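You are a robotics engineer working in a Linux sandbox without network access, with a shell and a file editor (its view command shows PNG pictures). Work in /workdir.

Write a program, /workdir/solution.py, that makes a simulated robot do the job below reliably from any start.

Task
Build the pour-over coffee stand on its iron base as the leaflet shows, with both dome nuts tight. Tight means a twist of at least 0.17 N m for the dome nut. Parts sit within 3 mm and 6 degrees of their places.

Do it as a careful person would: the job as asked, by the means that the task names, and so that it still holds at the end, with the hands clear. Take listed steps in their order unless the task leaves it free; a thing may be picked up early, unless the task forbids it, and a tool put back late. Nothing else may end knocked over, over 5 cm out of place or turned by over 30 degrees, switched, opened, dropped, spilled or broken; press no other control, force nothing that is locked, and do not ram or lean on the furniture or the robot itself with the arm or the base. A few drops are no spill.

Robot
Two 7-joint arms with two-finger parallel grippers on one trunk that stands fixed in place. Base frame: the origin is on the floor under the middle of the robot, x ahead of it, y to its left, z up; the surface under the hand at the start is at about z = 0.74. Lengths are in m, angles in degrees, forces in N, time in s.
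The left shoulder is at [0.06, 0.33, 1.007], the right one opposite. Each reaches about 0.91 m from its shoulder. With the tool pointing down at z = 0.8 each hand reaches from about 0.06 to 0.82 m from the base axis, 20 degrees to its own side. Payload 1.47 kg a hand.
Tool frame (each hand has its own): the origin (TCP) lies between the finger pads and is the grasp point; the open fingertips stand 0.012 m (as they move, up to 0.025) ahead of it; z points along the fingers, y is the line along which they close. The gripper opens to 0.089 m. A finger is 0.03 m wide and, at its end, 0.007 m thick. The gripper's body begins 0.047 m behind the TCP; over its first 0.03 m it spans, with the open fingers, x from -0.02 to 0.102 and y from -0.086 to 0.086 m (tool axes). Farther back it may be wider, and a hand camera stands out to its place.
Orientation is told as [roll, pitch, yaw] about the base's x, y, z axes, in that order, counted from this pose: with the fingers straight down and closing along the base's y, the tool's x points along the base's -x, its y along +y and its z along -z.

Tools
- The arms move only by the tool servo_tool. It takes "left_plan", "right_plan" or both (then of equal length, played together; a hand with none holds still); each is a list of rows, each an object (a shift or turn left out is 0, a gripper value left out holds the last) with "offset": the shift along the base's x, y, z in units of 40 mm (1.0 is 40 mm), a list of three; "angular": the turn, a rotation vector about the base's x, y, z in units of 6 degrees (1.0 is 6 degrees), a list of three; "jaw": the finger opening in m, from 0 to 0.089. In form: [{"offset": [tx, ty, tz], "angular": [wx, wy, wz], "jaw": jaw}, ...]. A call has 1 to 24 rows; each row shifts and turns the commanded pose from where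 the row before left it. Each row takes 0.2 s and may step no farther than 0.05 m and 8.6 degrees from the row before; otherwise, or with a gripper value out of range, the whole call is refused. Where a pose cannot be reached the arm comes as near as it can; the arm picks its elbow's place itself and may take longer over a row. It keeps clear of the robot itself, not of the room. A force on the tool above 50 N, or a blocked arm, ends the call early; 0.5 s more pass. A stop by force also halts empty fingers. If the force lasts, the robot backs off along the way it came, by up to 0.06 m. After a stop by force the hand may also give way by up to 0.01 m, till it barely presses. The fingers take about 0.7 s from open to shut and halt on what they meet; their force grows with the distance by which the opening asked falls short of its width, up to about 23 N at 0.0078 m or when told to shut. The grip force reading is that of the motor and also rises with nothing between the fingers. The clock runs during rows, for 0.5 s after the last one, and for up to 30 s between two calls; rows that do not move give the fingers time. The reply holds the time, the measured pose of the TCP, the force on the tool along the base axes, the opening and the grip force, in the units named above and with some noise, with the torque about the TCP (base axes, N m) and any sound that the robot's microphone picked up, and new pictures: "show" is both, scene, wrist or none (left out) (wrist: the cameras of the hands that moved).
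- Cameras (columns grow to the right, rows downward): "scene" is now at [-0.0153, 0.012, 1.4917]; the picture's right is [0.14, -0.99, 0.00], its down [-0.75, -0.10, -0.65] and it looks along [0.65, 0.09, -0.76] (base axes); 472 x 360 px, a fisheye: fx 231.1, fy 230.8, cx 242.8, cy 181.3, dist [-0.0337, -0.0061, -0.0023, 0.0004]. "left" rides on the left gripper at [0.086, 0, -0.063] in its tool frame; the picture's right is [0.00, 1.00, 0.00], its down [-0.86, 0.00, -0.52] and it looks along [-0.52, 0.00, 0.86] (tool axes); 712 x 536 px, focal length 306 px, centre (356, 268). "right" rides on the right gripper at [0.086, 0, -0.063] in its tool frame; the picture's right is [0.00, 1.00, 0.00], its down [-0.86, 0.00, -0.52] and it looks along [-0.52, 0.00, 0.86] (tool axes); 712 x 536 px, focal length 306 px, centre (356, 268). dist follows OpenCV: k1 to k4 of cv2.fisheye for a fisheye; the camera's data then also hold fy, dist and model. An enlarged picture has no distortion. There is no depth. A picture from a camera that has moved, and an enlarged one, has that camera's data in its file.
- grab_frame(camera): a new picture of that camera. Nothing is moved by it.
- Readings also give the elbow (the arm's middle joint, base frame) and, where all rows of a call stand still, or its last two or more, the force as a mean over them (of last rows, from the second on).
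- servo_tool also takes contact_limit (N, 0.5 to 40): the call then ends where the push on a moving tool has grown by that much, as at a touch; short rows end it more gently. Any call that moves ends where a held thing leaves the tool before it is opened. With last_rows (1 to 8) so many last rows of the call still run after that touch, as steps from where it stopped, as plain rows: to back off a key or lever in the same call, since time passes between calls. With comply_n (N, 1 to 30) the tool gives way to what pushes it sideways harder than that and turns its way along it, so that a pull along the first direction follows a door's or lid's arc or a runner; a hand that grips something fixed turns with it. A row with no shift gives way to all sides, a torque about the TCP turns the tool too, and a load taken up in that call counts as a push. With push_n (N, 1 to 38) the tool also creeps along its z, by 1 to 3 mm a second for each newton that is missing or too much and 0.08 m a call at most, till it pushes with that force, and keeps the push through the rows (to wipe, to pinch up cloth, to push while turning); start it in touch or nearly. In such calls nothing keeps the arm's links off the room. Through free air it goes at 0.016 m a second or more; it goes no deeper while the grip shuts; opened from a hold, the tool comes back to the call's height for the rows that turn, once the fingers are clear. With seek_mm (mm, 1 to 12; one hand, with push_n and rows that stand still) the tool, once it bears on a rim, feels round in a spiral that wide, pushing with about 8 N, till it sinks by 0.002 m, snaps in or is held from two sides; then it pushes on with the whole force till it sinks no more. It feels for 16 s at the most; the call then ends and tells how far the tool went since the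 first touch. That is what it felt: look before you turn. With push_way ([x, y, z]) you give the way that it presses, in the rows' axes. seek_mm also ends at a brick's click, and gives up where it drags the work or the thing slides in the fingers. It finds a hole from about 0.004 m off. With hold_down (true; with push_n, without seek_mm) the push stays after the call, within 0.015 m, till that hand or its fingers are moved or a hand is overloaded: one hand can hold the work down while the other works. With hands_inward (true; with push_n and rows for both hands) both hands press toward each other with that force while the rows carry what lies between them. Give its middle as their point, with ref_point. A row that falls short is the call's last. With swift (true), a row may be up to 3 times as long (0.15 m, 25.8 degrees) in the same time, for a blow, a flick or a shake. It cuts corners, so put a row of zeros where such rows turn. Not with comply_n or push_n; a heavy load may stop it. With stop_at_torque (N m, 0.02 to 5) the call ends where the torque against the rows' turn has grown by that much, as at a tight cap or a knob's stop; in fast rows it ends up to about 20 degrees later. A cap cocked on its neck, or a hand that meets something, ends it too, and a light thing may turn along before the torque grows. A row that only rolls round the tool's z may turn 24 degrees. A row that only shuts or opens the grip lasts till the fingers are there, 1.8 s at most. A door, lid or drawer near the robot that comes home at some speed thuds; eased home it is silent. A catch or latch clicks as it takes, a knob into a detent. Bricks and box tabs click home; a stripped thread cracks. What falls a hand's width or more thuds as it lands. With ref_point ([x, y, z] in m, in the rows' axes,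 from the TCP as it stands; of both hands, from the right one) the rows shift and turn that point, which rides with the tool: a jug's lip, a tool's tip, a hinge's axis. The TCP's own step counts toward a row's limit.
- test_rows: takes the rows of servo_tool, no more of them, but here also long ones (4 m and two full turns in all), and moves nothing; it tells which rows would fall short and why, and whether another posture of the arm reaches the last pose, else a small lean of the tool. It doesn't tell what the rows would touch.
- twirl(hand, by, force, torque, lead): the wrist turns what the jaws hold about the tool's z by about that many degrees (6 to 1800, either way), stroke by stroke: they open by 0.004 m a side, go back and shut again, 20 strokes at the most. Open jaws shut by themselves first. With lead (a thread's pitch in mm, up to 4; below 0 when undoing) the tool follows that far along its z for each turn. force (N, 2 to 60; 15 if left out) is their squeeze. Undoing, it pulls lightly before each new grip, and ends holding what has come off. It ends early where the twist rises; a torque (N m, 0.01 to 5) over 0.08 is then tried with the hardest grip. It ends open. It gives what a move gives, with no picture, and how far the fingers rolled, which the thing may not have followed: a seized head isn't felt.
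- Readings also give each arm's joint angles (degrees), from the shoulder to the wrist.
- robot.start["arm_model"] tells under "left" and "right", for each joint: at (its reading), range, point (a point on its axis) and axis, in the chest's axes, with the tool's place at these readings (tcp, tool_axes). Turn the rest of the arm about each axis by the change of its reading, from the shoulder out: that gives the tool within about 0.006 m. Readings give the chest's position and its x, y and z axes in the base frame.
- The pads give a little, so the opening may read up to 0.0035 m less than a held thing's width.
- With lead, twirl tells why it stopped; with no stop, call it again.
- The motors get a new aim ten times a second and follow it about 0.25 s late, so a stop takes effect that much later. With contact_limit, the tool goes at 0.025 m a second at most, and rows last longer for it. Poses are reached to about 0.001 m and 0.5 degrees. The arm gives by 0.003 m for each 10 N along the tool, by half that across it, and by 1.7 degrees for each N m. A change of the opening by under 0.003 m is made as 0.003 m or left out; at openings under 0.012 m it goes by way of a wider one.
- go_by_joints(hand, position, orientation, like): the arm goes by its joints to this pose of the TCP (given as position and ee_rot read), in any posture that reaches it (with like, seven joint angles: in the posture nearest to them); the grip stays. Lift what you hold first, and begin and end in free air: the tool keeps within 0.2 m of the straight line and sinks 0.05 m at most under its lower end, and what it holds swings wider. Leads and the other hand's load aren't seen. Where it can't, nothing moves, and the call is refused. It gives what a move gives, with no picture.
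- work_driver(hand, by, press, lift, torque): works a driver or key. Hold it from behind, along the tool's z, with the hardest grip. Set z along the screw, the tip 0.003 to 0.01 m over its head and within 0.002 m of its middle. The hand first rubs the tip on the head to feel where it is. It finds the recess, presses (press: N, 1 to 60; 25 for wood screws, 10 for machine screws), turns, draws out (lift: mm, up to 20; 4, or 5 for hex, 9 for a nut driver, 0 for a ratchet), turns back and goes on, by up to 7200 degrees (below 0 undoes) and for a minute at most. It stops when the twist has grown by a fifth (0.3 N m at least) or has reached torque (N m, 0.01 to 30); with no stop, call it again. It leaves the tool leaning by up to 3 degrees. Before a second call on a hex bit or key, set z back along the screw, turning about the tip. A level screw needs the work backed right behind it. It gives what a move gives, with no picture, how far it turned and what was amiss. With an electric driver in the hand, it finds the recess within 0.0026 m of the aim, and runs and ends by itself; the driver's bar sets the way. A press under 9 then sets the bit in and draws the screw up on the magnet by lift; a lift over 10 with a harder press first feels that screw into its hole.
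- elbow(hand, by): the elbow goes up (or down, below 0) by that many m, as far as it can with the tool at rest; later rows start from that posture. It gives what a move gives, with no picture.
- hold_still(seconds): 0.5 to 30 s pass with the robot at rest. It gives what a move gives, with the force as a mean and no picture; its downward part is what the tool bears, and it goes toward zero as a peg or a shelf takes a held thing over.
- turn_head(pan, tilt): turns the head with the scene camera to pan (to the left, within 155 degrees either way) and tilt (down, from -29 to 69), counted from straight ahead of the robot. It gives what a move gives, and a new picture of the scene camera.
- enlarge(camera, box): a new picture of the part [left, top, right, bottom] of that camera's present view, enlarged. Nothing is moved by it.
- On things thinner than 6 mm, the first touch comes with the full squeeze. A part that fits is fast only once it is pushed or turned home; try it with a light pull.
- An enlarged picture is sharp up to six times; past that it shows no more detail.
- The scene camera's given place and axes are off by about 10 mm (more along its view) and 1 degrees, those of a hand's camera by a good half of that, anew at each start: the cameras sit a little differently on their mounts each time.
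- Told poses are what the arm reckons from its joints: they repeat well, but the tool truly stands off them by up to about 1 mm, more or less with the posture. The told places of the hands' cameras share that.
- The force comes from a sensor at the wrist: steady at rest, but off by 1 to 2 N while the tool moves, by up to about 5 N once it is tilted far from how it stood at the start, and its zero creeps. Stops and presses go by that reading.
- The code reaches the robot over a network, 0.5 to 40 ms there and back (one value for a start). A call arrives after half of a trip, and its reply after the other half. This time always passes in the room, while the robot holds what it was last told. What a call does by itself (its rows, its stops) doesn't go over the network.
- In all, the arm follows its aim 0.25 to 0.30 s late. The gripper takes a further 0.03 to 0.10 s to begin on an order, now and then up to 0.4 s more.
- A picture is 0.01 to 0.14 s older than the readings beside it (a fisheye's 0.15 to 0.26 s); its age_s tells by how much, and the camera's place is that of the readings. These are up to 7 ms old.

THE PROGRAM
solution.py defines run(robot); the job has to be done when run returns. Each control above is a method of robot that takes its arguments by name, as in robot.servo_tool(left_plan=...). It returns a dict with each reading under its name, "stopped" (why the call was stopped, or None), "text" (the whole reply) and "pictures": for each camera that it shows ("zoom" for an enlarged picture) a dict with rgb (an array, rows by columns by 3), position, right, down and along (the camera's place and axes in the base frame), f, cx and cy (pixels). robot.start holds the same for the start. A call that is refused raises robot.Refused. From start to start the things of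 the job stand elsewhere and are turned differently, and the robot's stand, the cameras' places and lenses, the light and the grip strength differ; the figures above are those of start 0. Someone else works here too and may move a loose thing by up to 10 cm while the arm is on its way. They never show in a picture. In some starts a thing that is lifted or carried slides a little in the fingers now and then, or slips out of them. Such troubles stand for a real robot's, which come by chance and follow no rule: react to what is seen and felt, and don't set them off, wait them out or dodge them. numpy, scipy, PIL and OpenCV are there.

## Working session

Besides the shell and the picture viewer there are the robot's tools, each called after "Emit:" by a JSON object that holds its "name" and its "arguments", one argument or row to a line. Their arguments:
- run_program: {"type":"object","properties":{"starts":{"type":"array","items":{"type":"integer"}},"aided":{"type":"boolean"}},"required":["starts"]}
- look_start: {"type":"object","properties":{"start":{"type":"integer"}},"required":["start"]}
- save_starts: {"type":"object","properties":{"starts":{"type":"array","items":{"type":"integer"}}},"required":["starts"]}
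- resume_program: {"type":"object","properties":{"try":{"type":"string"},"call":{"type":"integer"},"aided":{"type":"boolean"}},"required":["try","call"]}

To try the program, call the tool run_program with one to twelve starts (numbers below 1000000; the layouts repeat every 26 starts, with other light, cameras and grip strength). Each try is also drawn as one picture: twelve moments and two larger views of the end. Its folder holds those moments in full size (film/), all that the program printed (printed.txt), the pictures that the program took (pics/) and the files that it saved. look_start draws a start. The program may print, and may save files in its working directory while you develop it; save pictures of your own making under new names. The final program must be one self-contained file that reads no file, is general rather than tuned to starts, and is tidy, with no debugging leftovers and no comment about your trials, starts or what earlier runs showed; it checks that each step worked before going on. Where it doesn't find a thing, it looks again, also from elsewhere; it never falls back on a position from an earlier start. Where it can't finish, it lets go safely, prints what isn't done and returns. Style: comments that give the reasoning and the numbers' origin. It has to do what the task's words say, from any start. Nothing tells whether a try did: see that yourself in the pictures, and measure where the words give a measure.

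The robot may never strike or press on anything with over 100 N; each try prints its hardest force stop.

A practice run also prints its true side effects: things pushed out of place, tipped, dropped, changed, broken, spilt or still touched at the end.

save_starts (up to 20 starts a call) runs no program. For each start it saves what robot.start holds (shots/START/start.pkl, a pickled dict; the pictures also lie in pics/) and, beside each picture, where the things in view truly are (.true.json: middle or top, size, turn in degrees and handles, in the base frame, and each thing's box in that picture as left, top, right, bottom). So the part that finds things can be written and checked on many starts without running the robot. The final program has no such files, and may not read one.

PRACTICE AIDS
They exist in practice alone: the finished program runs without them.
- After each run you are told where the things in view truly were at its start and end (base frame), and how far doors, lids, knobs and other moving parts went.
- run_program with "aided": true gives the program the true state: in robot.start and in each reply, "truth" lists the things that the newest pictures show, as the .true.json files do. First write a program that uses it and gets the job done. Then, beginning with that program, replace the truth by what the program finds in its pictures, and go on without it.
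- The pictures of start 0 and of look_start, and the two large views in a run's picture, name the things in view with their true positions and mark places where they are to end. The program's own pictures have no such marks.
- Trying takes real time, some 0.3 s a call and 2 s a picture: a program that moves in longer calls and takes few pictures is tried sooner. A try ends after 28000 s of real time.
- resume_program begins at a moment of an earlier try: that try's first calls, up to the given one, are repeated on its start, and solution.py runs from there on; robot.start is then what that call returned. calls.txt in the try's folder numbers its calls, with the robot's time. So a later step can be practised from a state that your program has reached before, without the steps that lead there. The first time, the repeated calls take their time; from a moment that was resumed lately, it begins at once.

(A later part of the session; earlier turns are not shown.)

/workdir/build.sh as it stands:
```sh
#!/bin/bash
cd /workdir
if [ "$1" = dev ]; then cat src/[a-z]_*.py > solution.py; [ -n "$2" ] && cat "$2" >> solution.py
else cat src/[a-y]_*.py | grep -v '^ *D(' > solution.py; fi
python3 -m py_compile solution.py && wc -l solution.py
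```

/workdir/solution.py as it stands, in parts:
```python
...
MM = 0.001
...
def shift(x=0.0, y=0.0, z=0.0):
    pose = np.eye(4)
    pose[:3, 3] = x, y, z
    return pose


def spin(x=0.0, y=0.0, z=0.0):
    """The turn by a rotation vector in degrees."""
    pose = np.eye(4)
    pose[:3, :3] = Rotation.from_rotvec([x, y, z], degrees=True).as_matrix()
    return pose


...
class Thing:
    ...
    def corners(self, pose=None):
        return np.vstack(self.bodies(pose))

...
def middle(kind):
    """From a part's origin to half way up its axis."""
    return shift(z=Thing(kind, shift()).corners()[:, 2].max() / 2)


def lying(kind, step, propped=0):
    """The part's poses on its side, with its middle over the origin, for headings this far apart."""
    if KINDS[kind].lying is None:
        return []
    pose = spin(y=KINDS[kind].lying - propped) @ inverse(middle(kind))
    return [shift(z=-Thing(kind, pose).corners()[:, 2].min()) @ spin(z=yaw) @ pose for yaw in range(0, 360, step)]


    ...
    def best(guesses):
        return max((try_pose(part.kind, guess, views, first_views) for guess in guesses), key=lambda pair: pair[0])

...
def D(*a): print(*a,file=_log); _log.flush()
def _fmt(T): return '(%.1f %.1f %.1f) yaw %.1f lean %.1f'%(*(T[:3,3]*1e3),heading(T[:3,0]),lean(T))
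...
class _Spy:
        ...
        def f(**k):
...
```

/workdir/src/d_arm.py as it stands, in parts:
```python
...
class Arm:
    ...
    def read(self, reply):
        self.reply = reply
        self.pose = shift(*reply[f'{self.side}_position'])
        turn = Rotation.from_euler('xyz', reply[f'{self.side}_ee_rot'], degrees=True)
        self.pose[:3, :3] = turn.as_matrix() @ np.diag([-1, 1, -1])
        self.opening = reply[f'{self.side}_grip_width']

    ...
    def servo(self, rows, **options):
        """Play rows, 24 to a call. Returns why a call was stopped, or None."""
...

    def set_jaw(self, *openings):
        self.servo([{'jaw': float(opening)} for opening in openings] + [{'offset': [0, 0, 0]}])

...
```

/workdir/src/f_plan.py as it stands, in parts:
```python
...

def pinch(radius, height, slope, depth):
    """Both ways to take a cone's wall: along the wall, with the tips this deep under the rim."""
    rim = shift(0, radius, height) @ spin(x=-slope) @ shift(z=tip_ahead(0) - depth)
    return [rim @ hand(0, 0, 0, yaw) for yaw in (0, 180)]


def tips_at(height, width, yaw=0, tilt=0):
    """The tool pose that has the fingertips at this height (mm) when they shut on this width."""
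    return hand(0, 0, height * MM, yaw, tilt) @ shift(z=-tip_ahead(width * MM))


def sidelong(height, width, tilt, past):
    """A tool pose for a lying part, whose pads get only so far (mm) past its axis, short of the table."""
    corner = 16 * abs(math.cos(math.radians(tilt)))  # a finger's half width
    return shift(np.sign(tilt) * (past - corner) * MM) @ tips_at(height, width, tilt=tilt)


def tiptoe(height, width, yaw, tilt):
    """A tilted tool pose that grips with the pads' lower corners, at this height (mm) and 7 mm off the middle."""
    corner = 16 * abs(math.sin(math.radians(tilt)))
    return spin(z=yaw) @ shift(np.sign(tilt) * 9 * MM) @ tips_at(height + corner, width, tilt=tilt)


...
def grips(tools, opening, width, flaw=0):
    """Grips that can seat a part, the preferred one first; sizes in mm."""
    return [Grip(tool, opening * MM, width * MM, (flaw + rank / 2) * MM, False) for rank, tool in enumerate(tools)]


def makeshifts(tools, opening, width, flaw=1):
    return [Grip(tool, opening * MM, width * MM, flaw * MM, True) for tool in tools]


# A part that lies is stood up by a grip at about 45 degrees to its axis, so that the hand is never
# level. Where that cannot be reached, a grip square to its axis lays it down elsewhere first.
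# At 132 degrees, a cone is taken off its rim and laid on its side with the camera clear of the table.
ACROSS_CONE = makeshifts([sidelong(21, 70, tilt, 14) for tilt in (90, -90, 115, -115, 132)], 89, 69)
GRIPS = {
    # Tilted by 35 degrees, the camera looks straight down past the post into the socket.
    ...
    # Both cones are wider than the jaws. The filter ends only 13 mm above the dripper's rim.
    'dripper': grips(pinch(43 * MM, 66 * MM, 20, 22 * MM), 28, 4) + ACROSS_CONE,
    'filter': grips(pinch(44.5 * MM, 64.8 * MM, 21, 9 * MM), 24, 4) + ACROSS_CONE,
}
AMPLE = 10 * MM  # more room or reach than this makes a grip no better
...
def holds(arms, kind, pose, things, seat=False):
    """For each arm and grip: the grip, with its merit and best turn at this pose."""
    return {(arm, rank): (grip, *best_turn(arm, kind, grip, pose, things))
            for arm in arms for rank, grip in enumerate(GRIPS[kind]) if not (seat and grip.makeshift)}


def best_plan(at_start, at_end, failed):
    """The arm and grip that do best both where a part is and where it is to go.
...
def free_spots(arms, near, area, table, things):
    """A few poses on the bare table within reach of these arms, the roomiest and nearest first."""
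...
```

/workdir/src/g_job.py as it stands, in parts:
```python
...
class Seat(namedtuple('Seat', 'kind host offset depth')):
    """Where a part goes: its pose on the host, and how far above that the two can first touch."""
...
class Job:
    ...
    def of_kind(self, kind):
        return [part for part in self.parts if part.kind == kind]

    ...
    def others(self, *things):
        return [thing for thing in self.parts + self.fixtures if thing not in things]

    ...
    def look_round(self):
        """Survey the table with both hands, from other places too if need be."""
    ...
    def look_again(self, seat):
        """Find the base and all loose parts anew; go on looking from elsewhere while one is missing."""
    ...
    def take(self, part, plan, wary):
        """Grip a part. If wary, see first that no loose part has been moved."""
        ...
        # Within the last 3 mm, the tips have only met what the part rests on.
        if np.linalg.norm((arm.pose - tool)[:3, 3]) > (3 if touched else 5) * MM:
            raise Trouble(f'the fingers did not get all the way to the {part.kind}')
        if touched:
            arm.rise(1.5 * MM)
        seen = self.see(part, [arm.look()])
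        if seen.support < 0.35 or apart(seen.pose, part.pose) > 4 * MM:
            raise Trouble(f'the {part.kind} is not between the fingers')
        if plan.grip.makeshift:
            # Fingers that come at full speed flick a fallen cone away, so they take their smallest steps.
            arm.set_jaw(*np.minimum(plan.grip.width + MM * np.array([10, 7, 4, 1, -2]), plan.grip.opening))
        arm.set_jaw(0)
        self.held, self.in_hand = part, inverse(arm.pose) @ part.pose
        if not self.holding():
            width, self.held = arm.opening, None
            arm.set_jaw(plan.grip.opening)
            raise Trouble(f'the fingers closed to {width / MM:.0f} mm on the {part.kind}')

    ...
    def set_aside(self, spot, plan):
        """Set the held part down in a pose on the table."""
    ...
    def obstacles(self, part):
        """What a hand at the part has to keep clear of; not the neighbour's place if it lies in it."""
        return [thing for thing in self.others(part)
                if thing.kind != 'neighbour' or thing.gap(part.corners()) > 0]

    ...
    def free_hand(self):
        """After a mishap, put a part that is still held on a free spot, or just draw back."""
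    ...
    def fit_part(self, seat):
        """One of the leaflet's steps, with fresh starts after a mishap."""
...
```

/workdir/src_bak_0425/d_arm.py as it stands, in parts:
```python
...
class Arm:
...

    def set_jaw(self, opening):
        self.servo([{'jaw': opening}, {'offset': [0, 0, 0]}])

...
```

```bash
cd /workdir && for f in runs/*/log.txt; do awk -v f=$f '/^PLAN (filter|dripper)/{ if (p) print p " => ok"; p=""; if ($6>=2) p=f " " substr($0,1,150) } /^TROUBLE/{ if (p) print p " => " $0; p="" } /^PLAN (post|nut|beaker|bridge)/{if (p) print p " => ok"; p=""}' $f; done | grep -v 027_start6 | grep -v 027_start10 | cut -c1-260 | tail -40; echo; for f in runs/*/log.txt; do awk -v f=$f '/^PLAN (filter|dripper)/{ if (p) print p " => ok"; p=""; if ($6<2 && $15>30) p=f " " substr($0,1,150) } /^TROUBLE/{ if (p) print p " => " $0; p="" } END{if (p) print p " => ok(end)"}' $f; done | cut -c1-260 | tail -30
```

```text
runs/010_start3/log.txt PLAN dripper right 12.7 30 165 (450.5 -159.2 739.4) yaw 0.2 lean 0.0 => ok
runs/012_start1/log.txt PLAN dripper left 12.8 345 105 (518.4 -167.8 739.0) yaw -0.1 lean 0.0 => ok
runs/012_start5/log.txt PLAN dripper right 12.8 15 150 (452.0 -230.4 739.3) yaw -0.3 lean 0.0 => ok
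runs/014_start0/log.txt PLAN dripper right 12.4 60 180 (613.5 -130.6 739.4) yaw 0.1 lean 0.0 => ok
runs/014_start10/log.txt PLAN dripper left 12.6 0 105 (524.3 -198.8 739.5) yaw 0.4 lean 0.0 => ok
runs/014_start3/log.txt PLAN dripper right 12.7 30 165 (450.4 -159.9 739.7) yaw 0.8 lean 0.0 => ok
runs/014_start7/log.txt PLAN dripper right 12.5 60 165 (608.1 -162.2 739.5) yaw -0.5 lean 0.0 => ok
runs/014_start9/log.txt PLAN dripper left 12.9 330 105 (493.1 -54.4 739.6) yaw -0.5 lean 0.1 => ok
runs/020_start1/log.txt PLAN dripper right 11.5 grip 3 210 180 (527.4 -163.3 767.7) yaw -131.3 lean 76.1 relay (461.7 -148.0 768.2) yaw 180.0 lean 76.0 => ok
runs/021_start26/log.txt PLAN filter right -11.0 grip 2 345 345 (788.7 -215.1 758.7) yaw 96.0 lean 69.3 relay (399.7 -148.0 760.0) yaw 0.0 lean 69.5 => TROUBLE the fingers closed to 0 mm on the filter
runs/021_start33/log.txt PLAN filter right -0.6 grip 2 15 345 (720.6 -107.9 758.0) yaw -6.4 lean 69.4 relay (430.0 1.7 759.7) yaw 90.0 lean 69.5 => TROUBLE the fingers closed to 0 mm on the filter
runs/021_start35/log.txt PLAN dripper left 11.2 grip 2 345 0 (531.9 -15.8 767.3) yaw 38.3 lean 77.0 relay (410.0 162.7 768.3) yaw -90.0 lean 76.0 => ok

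runs/020_start1/log.txt PLAN dripper left 9.5 grip 0 90 105 (461.9 -147.7 768.2) yaw 180.0 lean 76.0  => ok
runs/020_start1/log.txt PLAN filter left 12.7 grip 0 105 0 (633.7 -197.1 758.6) yaw -161.5 lean 69.4  => ok(end)
runs/020_start11/log.txt PLAN dripper right 9.1 grip 1 105 90 (490.0 -242.9 767.2) yaw 77.8 lean 76.1  => ok
runs/020_start5/log.txt PLAN filter left 12.3 grip 0 105 330 (583.4 -254.8 758.9) yaw 144.2 lean 69.2  => ok(end)
runs/021_start26/log.txt PLAN dripper right 12.4 grip 0 120 180 (586.9 -124.7 757.6) yaw -55.5 lean 54.2  => ok
runs/021_start26/log.txt PLAN filter right 11.1 grip 1 75 60 (733.0 -234.4 758.2) yaw -172.7 lean 69.2  => ok(end)
runs/021_start28/log.txt PLAN dripper right 9.0 grip 1 105 240 (521.8 -30.4 767.6) yaw 160.7 lean 75.2  => ok
runs/021_start29/log.txt PLAN filter left 12.6 grip 0 105 300 (679.7 -188.0 758.9) yaw 171.6 lean 69.5  => TROUBLE dropped on purpose
runs/021_start33/log.txt PLAN filter left 12.6 grip 0 105 0 (659.7 -149.9 758.4) yaw -153.3 lean 69.3  => ok(end)
runs/021_start35/log.txt PLAN dripper right 9.2 grip 0 90 195 (409.6 164.2 768.5) yaw -90.0 lean 76.0  => ok
runs/027_start1/log.txt PLAN filter left 5.6 grip 0 150 345 (439.1 -34.8 758.4) yaw 110.0 lean 70.1  => ok
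runs/027_start2/log.txt PLAN filter right 12.5 grip 1 90 195 (627.4 -96.5 758.7) yaw 120.4 lean 69.9  => ok
runs/027_start6/log.txt PLAN filter right 12.0 grip 1 45 195 (689.8 -174.6 755.9) yaw 88.7 lean 56.5  => ok
runs/027_start6/log.txt PLAN filter left 12.3 grip 0 105 315 (610.8 -220.1 811.9) yaw 153.0 lean 69.0 relay (430.0 -196.0 738.9) yaw 0.0 lean 0.0 => ok
```

```bash
cd /workdir && for f in runs/*/log.txt; do awk -v f=$f '/^PLAN/{p=substr($0,1,60)} /left the tool/{ print f, p, "|", $1,$2,$3,$4,$5,$6,$7,$8, substr($0, index($0,"STOP"),30) }' $f; done | cut -c1-220; grep -l slipped runs/*/printed.txt | wc -l; ls runs | wc -l
```

```text
runs/009_start3/log.txt PLAN nut left 7.1 345 270 (455.2 178.5 738.8) yaw 0.6 lean 0 | 145 t236 L travel<put [454.8, 177.6, 928.1] F STOP stopped in row 5 (left ha
runs/009_start3/log.txt PLAN nut left 7.1 345 270 (455.2 178.5 738.8) yaw 0.6 lean 0 | <run_path>.Trouble: the left arm ended 1 mm from <run_path>.Trouble: the left a
runs/010_start3/log.txt PLAN nut right 12.3 45 90 (455.3 178.6 738.7) yaw -0.0 lean  | 153 t221 R travel<put [539.8, 65.7, 927.7] F STOP stopped in row 10 (right 
runs/012_start2/log.txt PLAN bridge left 11.7 180 180 (505.7 39.4 753.8) yaw 87.4 le | 152 t206 L take<fetch [505.4, 40.4, 797.2] F STOP stopped in row 5 (left ha
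runs/017_start3/log.txt PLAN post left 5.3 0 270 (776.7 70.4 747.8) yaw 2.2 lean 0.0 | 59 t76 L travel<_put [717.3, 7.4, 901.4] F STOP stopped in row 6 (left ha
runs/018_start6/log.txt  | 57 t74 R _sv<travel [687.2, -181.7, 951.4] F STOP stopped in row 4 (right h
runs/018_start8/log.txt  | 152 t189 R _sv<travel [413.2, 167.6, 936.5] F STOP stopped in row 3 (right h
runs/019_start3/log.txt PLAN bridge left 11.3 grip 1 180 180 (514.8 -1.7 753.7) yaw  | 151 t204 L travel<put [512.1, 1.9, 799.5] F STOP stopped in row 6 (left ha
runs/019_start3/log.txt PLAN nut left 10.2 grip 0 285 255 (691.0 149.8 739.8) yaw -0 | 390 t692 L travel<put [672.4, 124.3, 926.2] F STOP stopped in row 4 (left ha
runs/019_start3/log.txt PLAN nut left 10.5 grip 1 150 345 (675.3 131.2 740.6) yaw -7 | 441 t764 L travel<set_aside [629.8, 153.5, 801.4] F STOP stopped in row 5 (left ha
runs/019_start7/log.txt PLAN nut right 10.1 grip 0 45 105 (448.7 73.2 740.1) yaw 0.2 | 195 t273 R travel<put [448.2, 73.2, 925.6] F STOP stopped in row 5 (right h
runs/020_start5/log.txt PLAN nut right 10.6 grip 0 45 285 (410.9 19.4 740.4) yaw 0.1 | 348 t479 R _sv<travel [411.6, 18.7, 801.2] F STOP stopped in row 6 (right h
runs/021_start29/log.txt PLAN bridge right 7.0 grip 17 180 180 (592.5 -14.7 748.7) ya | 375 t652 R _sv<travel [585.8, -13.2, 803.8] F STOP stopped in row 5 (right h
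runs/021_start29/log.txt PLAN bridge left 4.8 grip 17 0 0 (593.3 -15.5 748.0) yaw 80. | 424 t717 L _sv<travel [587.2, -14.1, 792.2] F STOP stopped in row 3 (left ha
runs/021_start29/log.txt PLAN bridge right 2.1 grip 13 0 0 (598.9 -20.3 748.6) yaw 80 | 473 t782 R _sv<travel [592.6, -18.7, 794.9] F STOP stopped in row 3 (right h
runs/021_start29/log.txt PLAN filter right 12.3 grip 0 90 0 (687.5 -184.5 739.5) yaw  | 711 t1143 R _sv<travel [638.4, -184.7, 851.1] F STOP stopped in row 6 (right h
runs/026_start5/log.txt  | 92 t116 R travel<put [439.1, -180.9, 866.8] F STOP stopped in row 6 (right h
runs/027_start10/log.txt PLAN filter right 12.7 grip 0 60 15 (749.4 -171.6 739.3) yaw | 58 t74 R _sv<travel [705.8, -147.3, 945.2] F STOP stopped in row 5 (right h
runs/027_start10/log.txt PLAN filter right 12.0 grip 1 105 255 (715.6 -150.8 739.6) y | 108 t163 R _sv<travel [704.0, -199.9, 850.8] F STOP stopped in row 6 (right h
runs/027_start10/log.txt PLAN filter left 4.7 grip 6 15 0 (577.1 -104.1 809.8) yaw -1 | 370 t590 L _sv<travel [582.3, -95.2, 833.3] F STOP stopped in row 5 (left ha
runs/027_start6/log.txt PLAN filter right 8.2 grip 1 225 195 (581.6 -194.0 755.3) ya | 170 t279 R _sv<travel [616.1, -228.2, 1014.1] F STOP stopped in row 7 (right h
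runs/027_start6/log.txt PLAN filter left 4.7 grip 6 75 0 (371.0 -51.8 803.6) yaw 142 | 689 t1205 L _sv<set_jaw [369.3, -58.7, 794.8] F STOP stopped in row 2 (left ha
runs/028_start6/log.txt  | 356 t667 L set_jaw<take [366.3, -63.8, 796.9] F STOP stopped in row 6 (left ha
13
82
```

```bash
cd /workdir && cp -r src src_bak_0630 && python3 - <<'E'
import re
p='src/f_plan.py'; s=open(p).read()
old=s[s.index('def pinch('):s.index('def tips_at(')]
s=s.replace(old,'')
s=s.replace('''def tiptoe(height, width, yaw, tilt):
    """A tilted tool pose that grips with the pads' lower corners, at this height (mm) and 7 mm off the middle."""''','''def tiptoe(height, width, yaw, tilt):
    """A tilted tool pose that grips near the middle with the pads' lower corners, at this height (mm)."""''')
s=s.replace('''# A part that lies is stood up by a grip at about 45 degrees to its axis, so that the hand is never
# level. Where that cannot be reached, a grip square to its axis lays it down elsewhere first.
# At 132 degrees, a cone is taken off its rim and laid on its side with the camera clear of the table.
ACROSS_CONE = makeshifts([sidelong(21, 70, tilt, 14) for tilt in (90, -90, 115, -115, 132)], 89, 69)
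GRIPS = {''','''def pinches(radius, height, slope, depth, opening):
    """Grips on a cone's wall, this deep under its rim: along the wall, or aslant with the pads' corners."""
    rim = shift(0, radius * MM, height * MM) @ spin(x=-slope)
    return (grips([rim @ tips_at(-depth, 0, yaw) for yaw in (0, 180)], opening, 4)
            + makeshifts([rim @ tiptoe(-16, 0, yaw, tilt) for yaw in (0, 180) for tilt in (45, -45)], opening, 4))


# A part that lies is stood up by a grip at about 45 degrees to its axis, so that the hand is never
# level. Where that cannot be reached, a grip square to its axis lays it down elsewhere first.
GRIPS = {''')
s=s.replace('''    'dripper': grips(pinch(43 * MM, 66 * MM, 20, 22 * MM), 28, 4) + ACROSS_CONE,
    'filter': grips(pinch(44.5 * MM, 64.8 * MM, 21, 9 * MM), 24, 4) + ACROSS_CONE,
''','''    # At 132 degrees, a dripper is taken off its rim and laid on its side with the camera clear of the table.
    'dripper': pinches(43, 66, 20, 22, 28)
    + makeshifts([sidelong(21, 70, tilt, 14) for tilt in (90, -90, 115, -115, 132)], 89, 69),
    # The filter is too slippery for a grip across it: the pads squeeze it out toward its wide end.
    'filter': pinches(44.5, 64.8, 21, 9, 24),
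''')
open(p,'w').write(s)
p='src/g_job.py'; s=open(p).read()
old=s[s.index("        if plan.grip.makeshift:\n            # Fingers that come"):s.index("        arm.set_jaw(0)\n        self.held, self.in_hand = part")]
s=s.replace(old,'')
open(p,'w').write(s)
p='src/d_arm.py'; s=open(p).read()
s=s.replace('''    def set_jaw(self, *openings):
        self.servo([{'jaw': float(opening)} for opening in openings] + [{'offset': [0, 0, 0]}])''','''    def set_jaw(self, opening):
        self.servo([{'jaw': float(opening)}, {'offset': [0, 0, 0]}])''')
open(p,'w').write(s)
E
cat > tmp/exp11.py <<'E'

DROPS=[]; DROP_P=1
def dev(robot):
    job=Job(robot); job.look_round(); f=job.of_kind('filter')[0]; d=job.of_kind('dripper')[0]
    Job.inspect=lambda *a:None
    rng=np.random.default_rng(int(abs(d.pose[1,3])*1e7))
    def lay(part,yaw):
        things=job.others(part); at=holds(job.arms,part.kind,part.pose,job.obstacles(part)); best=[]
        for spot in free_spots(job.arms,part.pose,job.area,job.arm.table,things):
            pose=spot@spin(z=yaw)@lying(part.kind,90)[0]
            to={k:v for k,v in holds(job.arms,part.kind,pose,things).items() if k[1]<6}
            best.append((best_plan(at,to,Counter()),pose))
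        plan,pose=max(best,key=lambda b:b[0].merit); table=job.arm.table
        D('LAY',part.kind,plan.arm.side,round(plan.merit*1e3,1),[g is plan.grip for g in GRIPS[part.kind]].index(True),_fmt(pose))
        job.take(part,plan,False); job.set_aside(shift(z=job.arm.table-table)@pose,plan)
    for k in range(2):
        seat=Seat('filter',d,shift(z=16.5*MM),50*MM)
        try: lay(f,rng.uniform(-50,50))
        except Trouble as t: print('lay',t); job.free_hand()
        try: job.look_again(seat); job.fit_part(seat)
        except Trouble as t: print(t); return
        job.stand.remove(f); f.pose=seat.pose(); job.failed.clear(); print('seated',k)
E
cat tmp/drop.py tmp/exp11.py > tmp/x.py; ./build.sh dev tmp/x.py; grep -n 'pinch(\|ACROSS' solution.py
```

```text
1719 solution.py
```

Emit:
{"name": "run_program", "arguments": {
  "starts": [1,2,5,10],
  "aided": true
}}

```text
start 1: the program ran to its end; ended at 363 s after 209 calls; force stops 0; side effects: none; picture: runs/029_start1/film.png
truly, at the start (base frame, m): iron stand base middle [0.655, 0.019, 0.759], turned -92.0 degrees; walnut post middle [0.763, 0.113, 0.814], turned -83.0 degrees; walnut post middle [0.771, 0.053, 0.814], turned -83.0 degrees; glass beaker middle [0.381, 0.058, 0.786], turned 95.0 degrees; brass bridge middle [0.5, 0.012, 0.758], turned -94.0 degrees; teal dripper middle [0.518, -0.166, 0.773], turned 23.0 degrees; mesh filter middle [0.699, -0.179, 0.772], turned -160.0 degrees; dome nut middle [0.613, 0.211, 0.75], turned 82.0 degrees; dome nut middle [0.494, 0.133, 0.75], turned -4.0 degrees; crank grip middle [0.565, -0.288, 0.758], turned -90.0 degrees; bridge rest middle [0.5, 0.012, 0.747], turned -94.0 degrees; crank nut middle [0.645, -0.278, 0.749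], turned -90.0 degrees; mill crank middle [0.565, -0.391, 0.751], turned -90.0 degrees; crank spacer middle [0.645, -0.335, 0.744], turned -90.0 degrees; grind setting ring middle [0.645, -0.4, 0.75], turned -90.0 degrees; spoked bearing ring middle [0.725, -0.298, 0.75], turned -90.0 degrees
truly, at the end (base frame, m): iron stand base middle [0.655, 0.019, 0.759], turned -92.0 degrees; walnut post middle [0.763, 0.113, 0.814], turned -83.0 degrees; walnut post middle [0.771, 0.053, 0.814], turned -83.0 degrees; glass beaker middle [0.381, 0.058, 0.786], turned 95.0 degrees; brass bridge middle [0.5, 0.012, 0.758], turned -94.0 degrees; teal dripper middle [0.519, -0.166, 0.773], turned 24.0 degrees; mesh filter middle [0.519, -0.166, 0.788], turned -120.0 degrees; dome nut middle [0.613, 0.211, 0.75], turned 82.0 degrees; dome nut middle [0.494, 0.133, 0.75], turned -4.0 degrees; bridge rest middle [0.5, 0.012, 0.747], turned -94.0 degrees; crank grip middle [0.565, -0.288, 0.758], turned -90.0 degrees; crank nut middle [0.645, -0.278, 0.749], turned -90.0 degrees; crank spacer middle [0.645, -0.335, 0.744], turned -90.0 degrees; mill crank middle [0.565, -0.391, 0.751], turned -90.0 degrees; spoked bearing ring middle [0.725, -0.298, 0.75], turned -90.0 degrees; brown carton back bottom flap middle [0.436, 0.67, 0.751], turned to 0.0 degrees (shut 90.0, open 0.0)
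truly, parts that move: brown carton back bottom flap turns from 90 (shut) to 0 (open) degrees: 0 at the start, 0 to 0 on the way, 0 at the end; brown carton right bottom flap turns from 90 (shut) to 0 (open) degrees: -0 at the start, -0 to -0 on the way, -0 at the end; brown carton back wall turns from 90 (shut) to 0 (open) degrees: 178 at the start, 178 to 178 on the way, 178 at the end; brown carton right wall turns from 90 (shut) to 0 (open) degrees: 2 at the start, 2 to 2 on the way, 2 at the end; brown carton front bottom flap turns from 90 (shut) to 0 (open) degrees: 0 at the start, 0 to 0 on the way, 0 at the end; brown carton left bottom flap turns from 90 (shut) to 0 (open) degrees: 0 at the start, 0 to 0 on the way, 0 at the end; brown carton back top flap turns from 90 (shut) to 0 (open) degrees: 0 at the start, 0 to 0 on the way, 0 at the end
seated 0
seated 1

start 2: the program ran to its end; ended at 357 s after 206 calls; force stops 0; side effects: none; picture: runs/029_start2/film.png
truly, at the start (base frame, m): iron stand base middle [0.67, 0.042, 0.759], turned -88.0 degrees; walnut post middle [0.773, 0.021, 0.814], turned -95.0 degrees; walnut post middle [0.768, -0.039, 0.814], turned -95.0 degrees; glass beaker middle [0.402, 0.164, 0.786], turned -125.0 degrees; brass bridge middle [0.505, 0.039, 0.758], turned -92.0 degrees; teal dripper middle [0.508, -0.164, 0.773], turned 64.0 degrees; mesh filter middle [0.692, -0.145, 0.772], turned -97.0 degrees; dome nut middle [0.565, 0.223, 0.75], turned 71.0 degrees; dome nut middle [0.676, 0.2, 0.75], turned -177.0 degrees; crank grip middle [0.565, -0.288, 0.758], turned -90.0 degrees; bridge rest middle [0.505, 0.039, 0.747], turned -92.0 degrees; crank nut middle [0.645, -0.278, 0.749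], turned -90.0 degrees; mill crank middle [0.565, -0.391, 0.751], turned -90.0 degrees; crank spacer middle [0.645, -0.335, 0.744], turned -90.0 degrees; spoked bearing ring middle [0.725, -0.298, 0.75], turned -90.0 degrees; grind setting ring middle [0.645, -0.4, 0.75], turned -90.0 degrees
truly, at the end (base frame, m): iron stand base middle [0.67, 0.042, 0.759], turned -88.0 degrees; walnut post middle [0.773, 0.021, 0.814], turned -95.0 degrees; walnut post middle [0.768, -0.039, 0.814], turned -95.0 degrees; glass beaker middle [0.402, 0.164, 0.786], turned -125.0 degrees; brass bridge middle [0.505, 0.039, 0.758], turned -92.0 degrees; teal dripper middle [0.508, -0.164, 0.773], turned 64.0 degrees; mesh filter middle [0.507, -0.166, 0.788], turned -52.0 degrees; dome nut middle [0.565, 0.223, 0.75], turned 71.0 degrees; dome nut middle [0.676, 0.2, 0.75], turned -177.0 degrees; crank grip middle [0.565, -0.288, 0.758], turned -90.0 degrees; bridge rest middle [0.505, 0.039, 0.747], turned -92.0 degrees; mill crank middle [0.565, -0.391, 0.751], turned -90.0 degrees; grind setting ring middle [0.645, -0.4, 0.75], turned -90.0 degrees; post holder middle [0.771, -0.009, 0.756], turned -95.0 degrees; ring burr middle [0.56, -0.628, 0.75], turned -90.0 degrees; grounds drawer middle [0.597, -0.725, 0.762], turned -90.0 degrees
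truly, parts that move: brown carton back bottom flap turns from 90 (shut) to 0 (open) degrees: 0 at the start, 0 to 0 on the way, 0 at the end; brown carton right bottom flap turns from 90 (shut) to 0 (open) degrees: -0 at the start, -0 to -0 on the way, -0 at the end; brown carton back wall turns from 90 (shut) to 0 (open) degrees: 178 at the start, 178 to 178 on the way, 178 at the end; brown carton right wall turns from 90 (shut) to 0 (open) degrees: 2 at the start, 2 to 2 on the way, 2 at the end; brown carton front bottom flap turns from 90 (shut) to 0 (open) degrees: 0 at the start, 0 to 0 on the way, 0 at the end; brown carton left bottom flap turns from 90 (shut) to 0 (open) degrees: 0 at the start, 0 to 0 on the way, 0 at the end; brown carton back top flap turns from 90 (shut) to 0 (open) degrees: 0 at the start, 0 to 0 on the way, 0 at the end
seated 0
seated 1

start 5: the program ran to its end; ended at 297 s after 206 calls; force stops 0; side effects: none; picture: runs/029_start5/film.png
truly, at the start (base frame, m): iron stand base middle [0.664, -0.065, 0.759], turned -87.0 degrees; walnut post middle [0.766, 0.08, 0.814], turned -92.0 degrees; walnut post middle [0.764, 0.02, 0.814], turned -92.0 degrees; glass beaker middle [0.597, 0.092, 0.786], turned -122.0 degrees; brass bridge middle [0.546, -0.056, 0.758], turned -85.0 degrees; teal dripper middle [0.452, -0.23, 0.773], turned -58.0 degrees; mesh filter middle [0.619, -0.272, 0.772], turned 93.0 degrees; dome nut middle [0.411, 0.019, 0.75], turned 74.0 degrees; dome nut middle [0.503, 0.128, 0.75], turned -67.0 degrees; bridge rest middle [0.546, -0.056, 0.747], turned -85.0 degrees; crank grip middle [0.565, -0.388, 0.758], turned -90.0 degrees; crank nut middle [0.645, -0.378, 0.749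], turned -90.0 degrees; crank spacer middle [0.645, -0.435, 0.744], turned -90.0 degrees; mill crank middle [0.565, -0.491, 0.751], turned -90.0 degrees; spoked bearing ring middle [0.725, -0.398, 0.75], turned -90.0 degrees
truly, at the end (base frame, m): iron stand base middle [0.664, -0.065, 0.759], turned -87.0 degrees; walnut post middle [0.766, 0.08, 0.814], turned -92.0 degrees; walnut post middle [0.764, 0.02, 0.814], turned -92.0 degrees; glass beaker middle [0.597, 0.092, 0.786], turned -122.0 degrees; brass bridge middle [0.546, -0.056, 0.758], turned -85.0 degrees; teal dripper middle [0.452, -0.23, 0.773], turned -58.0 degrees; mesh filter middle [0.451, -0.232, 0.788], turned 174.0 degrees; dome nut middle [0.411, 0.019, 0.75], turned 74.0 degrees; dome nut middle [0.503, 0.128, 0.75], turned -67.0 degrees; crank grip middle [0.565, -0.388, 0.758], turned -90.0 degrees; bridge rest middle [0.546, -0.056, 0.747], turned -85.0 degrees; mill crank middle [0.565, -0.491, 0.751], turned -90.0 degrees; crank spacer middle [0.645, -0.435, 0.744], turned -90.0 degrees; grind setting ring middle [0.645, -0.5, 0.75], turned -90.0 degrees; spoked bearing ring middle [0.725, -0.398, 0.75], turned -90.0 degrees; ring burr middle [0.56, -0.728, 0.75], turned -90.0 degrees
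truly, parts that move: brown carton right top flap turns from 90 (shut) to 0 (open) degrees: -0 at the start, -0 to -0 on the way, -0 at the end; brown carton back top flap turns from 90 (shut) to 0 (open) degrees: 0 at the start, 0 to 0 on the way, 0 at the end; brown carton right wall turns from 90 (shut) to 0 (open) degrees: 2 at the start, 2 to 2 on the way, 2 at the end; brown carton back bottom flap turns from 90 (shut) to 0 (open) degrees: 0 at the start, 0 to 0 on the way, 0 at the end; brown carton right bottom flap turns from 90 (shut) to 0 (open) degrees: -0 at the start, -0 to -0 on the way, -0 at the end; brown carton front bottom flap turns from 90 (shut) to 0 (open) degrees: 0 at the start, 0 to 0 on the way, 0 at the end; brown carton left bottom flap turns from 90 (shut) to 0 (open) degrees: 0 at the start, 0 to 0 on the way, 0 at the end; brown carton back wall turns from 90 (shut) to 0 (open) degrees: 178 at the start, 178 to 178 on the way, 178 at the end
seated 0
seated 1

start 10: the program ran to its end; ended at 397 s after 259 calls; force stops 0; side effects: none; picture: runs/029_start10/film.png
truly, at the start (base frame, m): iron stand base middle [0.66, 0.015, 0.759], turned -90.0 degrees; walnut post middle [0.758, 0.128, 0.814], turned -92.0 degrees; walnut post middle [0.756, 0.068, 0.814], turned -92.0 degrees; glass beaker middle [0.727, 0.248, 0.786], turned 79.0 degrees; brass bridge middle [0.519, 0.035, 0.758], turned -84.0 degrees; teal dripper middle [0.524, -0.198, 0.773], turned 175.0 degrees; mesh filter middle [0.749, -0.171, 0.772], turned -87.0 degrees; dome nut middle [0.583, 0.177, 0.75], turned -176.0 degrees; dome nut middle [0.69, 0.167, 0.75], turned 18.0 degrees; crank grip middle [0.565, -0.288, 0.758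], turned -90.0 degrees; bridge rest middle [0.519, 0.035, 0.747], turned -84.0 degrees; crank nut middle [0.645, -0.278, 0.749], turned -90.0 degrees; mill crank middle [0.565, -0.391, 0.751], turned -90.0 degrees; crank spacer middle [0.645, -0.335, 0.744], turned -90.0 degrees; grind setting ring middle [0.645, -0.4, 0.75], turned -90.0 degrees; spoked bearing ring middle [0.725, -0.298, 0.75], turned -90.0 degrees
truly, at the end (base frame, m): iron stand base middle [0.66, 0.015, 0.759], turned -90.0 degrees; walnut post middle [0.758, 0.128, 0.814], turned -92.0 degrees; walnut post middle [0.756, 0.068, 0.814], turned -92.0 degrees; glass beaker middle [0.727, 0.248, 0.786], turned 79.0 degrees; brass bridge middle [0.519, 0.035, 0.758], turned -84.0 degrees; teal dripper middle [0.524, -0.198, 0.773], turned 175.0 degrees; mesh filter middle [0.525, -0.198, 0.788], turned 11.0 degrees; dome nut middle [0.583, 0.177, 0.75], turned -176.0 degrees; dome nut middle [0.69, 0.167, 0.75], turned 18.0 degrees; crank grip middle [0.565, -0.288, 0.758], turned -90.0 degrees; bridge rest middle [0.519, 0.035, 0.747], turned -84.0 degrees; crank nut middle [0.645, -0.278, 0.749], turned -90.0 degrees; crank spacer middle [0.645, -0.335, 0.744], turned -90.0 degrees; mill crank middle [0.565, -0.391, 0.751], turned -90.0 degrees; spoked bearing ring middle [0.725, -0.298, 0.75], turned -90.0 degrees; grind setting ring middle [0.645, -0.4, 0.75], turned -90.0 degrees
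truly, parts that move: brown carton back bottom flap turns from 90 (shut) to 0 (open) degrees: 0 at the start, 0 to 0 on the way, 0 at the end; brown carton right bottom flap turns from 90 (shut) to 0 (open) degrees: -0 at the start, -0 to -0 on the way, -0 at the end; brown carton back wall turns from 90 (shut) to 0 (open) degrees: 178 at the start, 178 to 178 on the way, 178 at the end; brown carton right wall turns from 90 (shut) to 0 (open) degrees: 2 at the start, 2 to 2 on the way, 2 at the end; brown carton front bottom flap turns from 90 (shut) to 0 (open) degrees: 0 at the start, 0 to 0 on the way, 0 at the end; brown carton left bottom flap turns from 90 (shut) to 0 (open) degrees: 0 at the start, 0 to 0 on the way, 0 at the end; brown carton back top flap turns from 90 (shut) to 0 (open) degrees: 0 at the start, 0 to 0 on the way, 0 at the end
Fitting the filter: a part slipped out of the right hand.
seated 0
seated 1
```

```bash
cd /workdir && for s in 1 2 5 10; do echo == $s; grep -E '^(LAY|PLAN|TROUBLE|FOUND filter|TRUE|  GRIP)|left the tool' runs/029_start$s/log.txt | cut -c1-190; done; rm -rf runs/028*/pics runs/029*/pics
```

```text
== 1
LAY filter right 12.9 0 (389.3 214.2 759.8) yaw -47.0 lean 69.5
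  GRIP [-0.2 -0.7  0.9] [ 0.  -0.5 -0. ]
FOUND filter (384.3 208.3 757.2) yaw -95.3 lean 70.1 0.83 was (390.8 213.4 759.8) yaw -47.0 lean 69.5
TRUE [([0.402, 0.184, 0.771], [0.7, 0.841])]
PLAN filter right 13.0 grip 0 120 30 (384.3 208.3 757.2) yaw -95.3 lean 70.1 
  GRIP [ 1.4 -1.   1.1] [ 0.3 -0.9  0. ]
LAY filter right 4.3 0 (383.8 207.3 758.7) yaw -30.3 lean 69.5
  GRIP [ 0.9 -0.5  1.2] [ 0. -1.  0.]
TRUE [([0.409, 0.191, 0.771], [0.7, 0.842])]
PLAN filter right 13.0 grip 0 105 30 (383.2 207.7 758.2) yaw -33.3 lean 69.5 
  GRIP [-1.2 -0.7 -0.8] [0.3 1.7 0. ]
== 2
LAY filter right 12.2 2 (381.6 -18.7 759.4) yaw 20.6 lean 69.5
  GRIP [ 0.4 -0.2 -3.2] [-0.   1.5 -0.1]
TRUE [([0.41, -0.005, 0.771], [0.715, 0.827])]
PLAN filter left 12.4 grip 1 105 105 (383.6 -19.5 759.2) yaw 28.6 lean 69.5 
  GRIP [-0.2  0.2  5.1] [-0.3  0.8  0. ]
LAY filter right 4.3 0 (380.5 -115.1 759.4) yaw 13.5 lean 69.5
  GRIP [-0.7 -0.3  1.4] [-0.1 -0.2  0. ]
FOUND filter (380.2 -107.3 758.1) yaw 24.1 lean 69.7 0.89 was (380.7 -115.1 759.4) yaw 13.5 lean 69.5
TRUE [([0.409, -0.096, 0.771], [0.709, 0.832])]
PLAN filter left 12.3 grip 1 75 105 (380.2 -107.3 758.1) yaw 24.1 lean 69.7 
  GRIP [-0.1  0.3  7.7] [-0.2 -0.4 -0. ]
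== 5
LAY filter right 12.1 2 (407.7 -107.6 760.2) yaw 42.7 lean 69.5
  GRIP [ 0.3 -0.2 -3.7] [-0.1  2.9 -0.1]
TRUE [([0.434, -0.093, 0.771], [0.709, 0.832])]
PLAN filter left 12.4 grip 1 90 90 (411.8 -113.2 759.4) yaw 43.1 lean 69.5 
  GRIP [-0.1  0.8  0.8] [-0.1  0.1 -0. ]
LAY filter right 4.2 0 (403.1 -101.1 760.2) yaw 27.6 lean 69.5
  GRIP [ 2.2 -0.3  1.1] [-0.1 -1.5 -0. ]
TRUE [([0.429, -0.084, 0.771], [0.705, 0.838])]
PLAN filter left 12.3 grip 1 75 90 (403.6 -98.3 760.5) yaw 29.1 lean 69.5 
  GRIP [-0.3  0.6  2.9] [-0.2 -0.8  0. ]
== 10
LAY filter right 12.7 0 (385.2 89.6 758.5) yaw -35.3 lean 69.5
  GRIP [ 0.  -0.6  0.7] [-0.1 -0.5  0. ]
TRUE [([0.409, 0.072, 0.771], [0.7, 0.841])]
PLAN filter right 13.1 grip 0 75 15 (384.2 90.0 758.1) yaw -36.3 lean 69.5 
118 t165 R _sv<travel  [450.7, 10.8, 930.0] F [0.3, -0.1, -0.7] T [0.03, 0.09, 0.01] jaw 0.0/23 q [5, 23, 27, 97, 19, 75, -10] STOP stopped in row 5 (right hand): the held thing left the too
TROUBLE a part slipped out of the right hand
FOUND filter (468.9 148.9 758.9) yaw 14.2 lean 69.7 0.85 was (385.0 89.8 758.6) yaw 49.0 lean 69.5
TRUE [([0.499, 0.155, 0.771], [0.708, 0.834])]
PLAN filter left 11.4 grip 1 75 90 (468.9 148.9 758.9) yaw 14.2 lean 69.7 
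  GRIP [-1.   1.   0.9] [-0.2  0.5  0. ]
LAY filter right 4.3 0 (389.4 -25.7 758.5) yaw -47.2 lean 69.5
  GRIP [-0.3 -0.6  1.3] [-0.  -0.5 -0. ]
TRUE [([0.418, -0.041, 0.771], [0.705, 0.838])]
PLAN filter right 13.1 grip 0 75 15 (394.7 -21.2 759.0) yaw -41.0 lean 69.5 
  GRIP [-0.7 -0.8  3. ] [ 0.1 -0.2 -0. ]
```

```bash
cd /workdir && python3 - <<'E'
s=open('tmp/exp11.py').read()
s=s.replace("for spot in free_spots(job.arms,part.pose,job.area,job.arm.table,things):","for spot in [shift(*home,job.arm.table)]:")
s=s.replace("    def lay(","    home=f.pose[:2,3].copy()\n    def lay(")
open('tmp/exp11.py','w').write(s)
E
cat tmp/drop.py tmp/exp11.py > tmp/x.py; ./build.sh dev tmp/x.py
```

```text
1720 solution.py
```

Emit:
{"name": "run_program", "arguments": {
  "starts": [1,2,10],
  "aided": true
}}

```text
start 1: the program ran to its end; ended at 437 s after 257 calls; force stops 0; side effects: none; picture: runs/030_start1/film.png
truly, at the start (base frame, m): iron stand base middle [0.655, 0.019, 0.759], turned -92.0 degrees; walnut post middle [0.763, 0.113, 0.814], turned -83.0 degrees; walnut post middle [0.771, 0.053, 0.814], turned -83.0 degrees; glass beaker middle [0.381, 0.058, 0.786], turned 95.0 degrees; brass bridge middle [0.5, 0.012, 0.758], turned -94.0 degrees; teal dripper middle [0.518, -0.166, 0.773], turned 23.0 degrees; mesh filter middle [0.699, -0.179, 0.772], turned -160.0 degrees; dome nut middle [0.613, 0.211, 0.75], turned 82.0 degrees; dome nut middle [0.494, 0.133, 0.75], turned -4.0 degrees; crank grip middle [0.565, -0.288, 0.758], turned -90.0 degrees; bridge rest middle [0.5, 0.012, 0.747], turned -94.0 degrees; crank nut middle [0.645, -0.278, 0.749], turned -90.0 degrees; mill crank middle [0.565, -0.391, 0.751], turned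 -90.0 degrees; crank spacer middle [0.645, -0.335, 0.744], turned -90.0 degrees; grind setting ring middle [0.645, -0.4, 0.75], turned -90.0 degrees; spoked bearing ring middle [0.725, -0.298, 0.75], turned -90.0 degrees
truly, at the end (base frame, m): iron stand base middle [0.655, 0.019, 0.759], turned -92.0 degrees; walnut post middle [0.763, 0.113, 0.814], turned -83.0 degrees; walnut post middle [0.771, 0.053, 0.814], turned -83.0 degrees; glass beaker middle [0.381, 0.058, 0.786], turned 95.0 degrees; brass bridge middle [0.5, 0.012, 0.758], turned -94.0 degrees; teal dripper middle [0.518, -0.166, 0.773], turned 23.0 degrees; mesh filter middle [0.518, -0.165, 0.788], turned -102.0 degrees; dome nut middle [0.613, 0.211, 0.75], turned 82.0 degrees; dome nut middle [0.494, 0.133, 0.75], turned -4.0 degrees; bridge rest middle [0.5, 0.012, 0.747], turned -94.0 degrees; crank grip middle [0.565, -0.288, 0.758], turned -90.0 degrees; crank nut middle [0.645, -0.278, 0.749], turned -90.0 degrees; crank spacer middle [0.645, -0.335, 0.744], turned -90.0 degrees; mill crank middle [0.565, -0.391, 0.751], turned -90.0 degrees; spoked bearing ring middle [0.725, -0.298, 0.75], turned -90.0 degrees; brown carton back bottom flap middle [0.436, 0.67, 0.751], turned to 0.0 degrees (shut 90.0, open 0.0)
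truly, parts that move: brown carton back bottom flap turns from 90 (shut) to 0 (open) degrees: 0 at the start, 0 to 0 on the way, 0 at the end; brown carton right bottom flap turns from 90 (shut) to 0 (open) degrees: -0 at the start, -0 to -0 on the way, -0 at the end; brown carton back wall turns from 90 (shut) to 0 (open) degrees: 178 at the start, 178 to 178 on the way, 178 at the end; brown carton right wall turns from 90 (shut) to 0 (open) degrees: 2 at the start, 2 to 2 on the way, 2 at the end; brown carton front bottom flap turns from 90 (shut) to 0 (open) degrees: 0 at the start, 0 to 0 on the way, 0 at the end; brown carton left bottom flap turns from 90 (shut) to 0 (open) degrees: 0 at the start, 0 to 0 on the way, 0 at the end
lay the right arm ended 48 mm from its aim
Fitting the filter: the filter is not where it was.
seated 0
lay the right arm ended 121 mm from its aim
seated 1

start 2: the program ran to its end; ended at 483 s after 285 calls; force stops 0; side effects: none; picture: runs/030_start2/film.png
truly, at the start (base frame, m): iron stand base middle [0.67, 0.042, 0.759], turned -88.0 degrees; walnut post middle [0.773, 0.021, 0.814], turned -95.0 degrees; walnut post middle [0.768, -0.039, 0.814], turned -95.0 degrees; glass beaker middle [0.402, 0.164, 0.786], turned -125.0 degrees; brass bridge middle [0.505, 0.039, 0.758], turned -92.0 degrees; teal dripper middle [0.508, -0.164, 0.773], turned 64.0 degrees; mesh filter middle [0.692, -0.145, 0.772], turned -97.0 degrees; dome nut middle [0.565, 0.223, 0.75], turned 71.0 degrees; dome nut middle [0.676, 0.2, 0.75], turned -177.0 degrees; crank grip middle [0.565, -0.288, 0.758], turned -90.0 degrees; bridge rest middle [0.505, 0.039, 0.747], turned -92.0 degrees; crank nut middle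 [0.645, -0.278, 0.749], turned -90.0 degrees; mill crank middle [0.565, -0.391, 0.751], turned -90.0 degrees; crank spacer middle [0.645, -0.335, 0.744], turned -90.0 degrees; spoked bearing ring middle [0.725, -0.298, 0.75], turned -90.0 degrees; grind setting ring middle [0.645, -0.4, 0.75], turned -90.0 degrees
truly, at the end (base frame, m): iron stand base middle [0.67, 0.042, 0.759], turned -88.0 degrees; walnut post middle [0.773, 0.021, 0.814], turned -95.0 degrees; walnut post middle [0.768, -0.039, 0.814], turned -95.0 degrees; glass beaker middle [0.402, 0.164, 0.786], turned -125.0 degrees; brass bridge middle [0.505, 0.039, 0.758], turned -92.0 degrees; teal dripper middle [0.508, -0.163, 0.773], turned 65.0 degrees; mesh filter middle [0.508, -0.161, 0.788], turned -102.0 degrees; dome nut middle [0.565, 0.223, 0.75], turned 71.0 degrees; dome nut middle [0.676, 0.2, 0.75], turned -177.0 degrees; bridge rest middle [0.505, 0.039, 0.747], turned -92.0 degrees; crank grip middle [0.565, -0.288, 0.758], turned -90.0 degrees; crank nut middle [0.645, -0.278, 0.749], turned -90.0 degrees; crank spacer middle [0.645, -0.335, 0.744], turned -90.0 degrees; mill crank middle [0.565, -0.391, 0.751], turned -90.0 degrees; brown carton back bottom flap middle [0.436, 0.67, 0.751], turned to 0.0 degrees (shut 90.0, open 0.0); brown carton right bottom flap middle [0.44, 0.64, 0.744], turned to -0.0 degrees (shut 90.0, open 0.0)
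truly, parts that move: brown carton back bottom flap turns from 90 (shut) to 0 (open) degrees: 0 at the start, 0 to 0 on the way, 0 at the end; brown carton right bottom flap turns from 90 (shut) to 0 (open) degrees: -0 at the start, -0 to -0 on the way, -0 at the end; brown carton back wall turns from 90 (shut) to 0 (open) degrees: 178 at the start, 178 to 178 on the way, 178 at the end; brown carton right wall turns from 90 (shut) to 0 (open) degrees: 2 at the start, 2 to 2 on the way, 2 at the end; brown carton front bottom flap turns from 90 (shut) to 0 (open) degrees: 0 at the start, 0 to 0 on the way, 0 at the end; brown carton left bottom flap turns from 90 (shut) to 0 (open) degrees: 0 at the start, 0 to 0 on the way, 0 at the end; brown carton back top flap turns from 90 (shut) to 0 (open) degrees: 0 at the start, 0 to 0 on the way, 0 at the end
lay the right arm ended 54 mm from its aim
seated 0
Fitting the filter: a part slipped out of the right hand.
seated 1

start 10: the program ran to its end; ended at 307 s after 213 calls; force stops 0; side effects: none; picture: runs/030_start10/film.png
truly, at the start (base frame, m): iron stand base middle [0.66, 0.015, 0.759], turned -90.0 degrees; walnut post middle [0.758, 0.128, 0.814], turned -92.0 degrees; walnut post middle [0.756, 0.068, 0.814], turned -92.0 degrees; glass beaker middle [0.727, 0.248, 0.786], turned 79.0 degrees; brass bridge middle [0.519, 0.035, 0.758], turned -84.0 degrees; teal dripper middle [0.524, -0.198, 0.773], turned 175.0 degrees; mesh filter middle [0.749, -0.171, 0.772], turned -87.0 degrees; dome nut middle [0.583, 0.177, 0.75], turned -176.0 degrees; dome nut middle [0.69, 0.167, 0.75], turned 18.0 degrees; crank grip middle [0.565, -0.288, 0.758], turned -90.0 degrees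; bridge rest middle [0.519, 0.035, 0.747], turned -84.0 degrees; crank nut middle [0.645, -0.278, 0.749], turned -90.0 degrees; mill crank middle [0.565, -0.391, 0.751], turned -90.0 degrees; crank spacer middle [0.645, -0.335, 0.744], turned -90.0 degrees; grind setting ring middle [0.645, -0.4, 0.75], turned -90.0 degrees; spoked bearing ring middle [0.725, -0.298, 0.75], turned -90.0 degrees
truly, at the end (base frame, m): iron stand base middle [0.66, 0.015, 0.759], turned -90.0 degrees; walnut post middle [0.758, 0.128, 0.814], turned -92.0 degrees; walnut post middle [0.756, 0.068, 0.814], turned -92.0 degrees; glass beaker middle [0.727, 0.248, 0.786], turned 79.0 degrees; brass bridge middle [0.519, 0.035, 0.758], turned -84.0 degrees; teal dripper middle [0.524, -0.198, 0.773], turned 175.0 degrees; mesh filter middle [0.525, -0.199, 0.788], turned -129.0 degrees; dome nut middle [0.583, 0.177, 0.75], turned -176.0 degrees; dome nut middle [0.69, 0.167, 0.75], turned 18.0 degrees; crank grip middle [0.565, -0.288, 0.758], turned -90.0 degrees; bridge rest middle [0.519, 0.035, 0.747], turned -84.0 degrees; crank nut middle [0.645, -0.278, 0.749], turned -90.0 degrees; crank spacer middle [0.645, -0.335, 0.744], turned -90.0 degrees; mill crank middle [0.565, -0.391, 0.751], turned -90.0 degrees; spoked bearing ring middle [0.725, -0.298, 0.75], turned -90.0 degrees; grind setting ring middle [0.645, -0.4, 0.75], turned -90.0 degrees
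truly, parts that move: brown carton back bottom flap turns from 90 (shut) to 0 (open) degrees: 0 at the start, 0 to 0 on the way, 0 at the end; brown carton right bottom flap turns from 90 (shut) to 0 (open) degrees: -0 at the start, -0 to -0 on the way, -0 at the end; brown carton back wall turns from 90 (shut) to 0 (open) degrees: 178 at the start, 178 to 178 on the way, 178 at the end; brown carton right wall turns from 90 (shut) to 0 (open) degrees: 2 at the start, 2 to 2 on the way, 2 at the end; brown carton front bottom flap turns from 90 (shut) to 0 (open) degrees: 0 at the start, 0 to 0 on the way, 0 at the end; brown carton left bottom flap turns from 90 (shut) to 0 (open) degrees: 0 at the start, 0 to 0 on the way, 0 at the end
lay the right arm ended 43 mm from its aim
seated 0
lay the right arm ended 117 mm from its aim
seated 1
```

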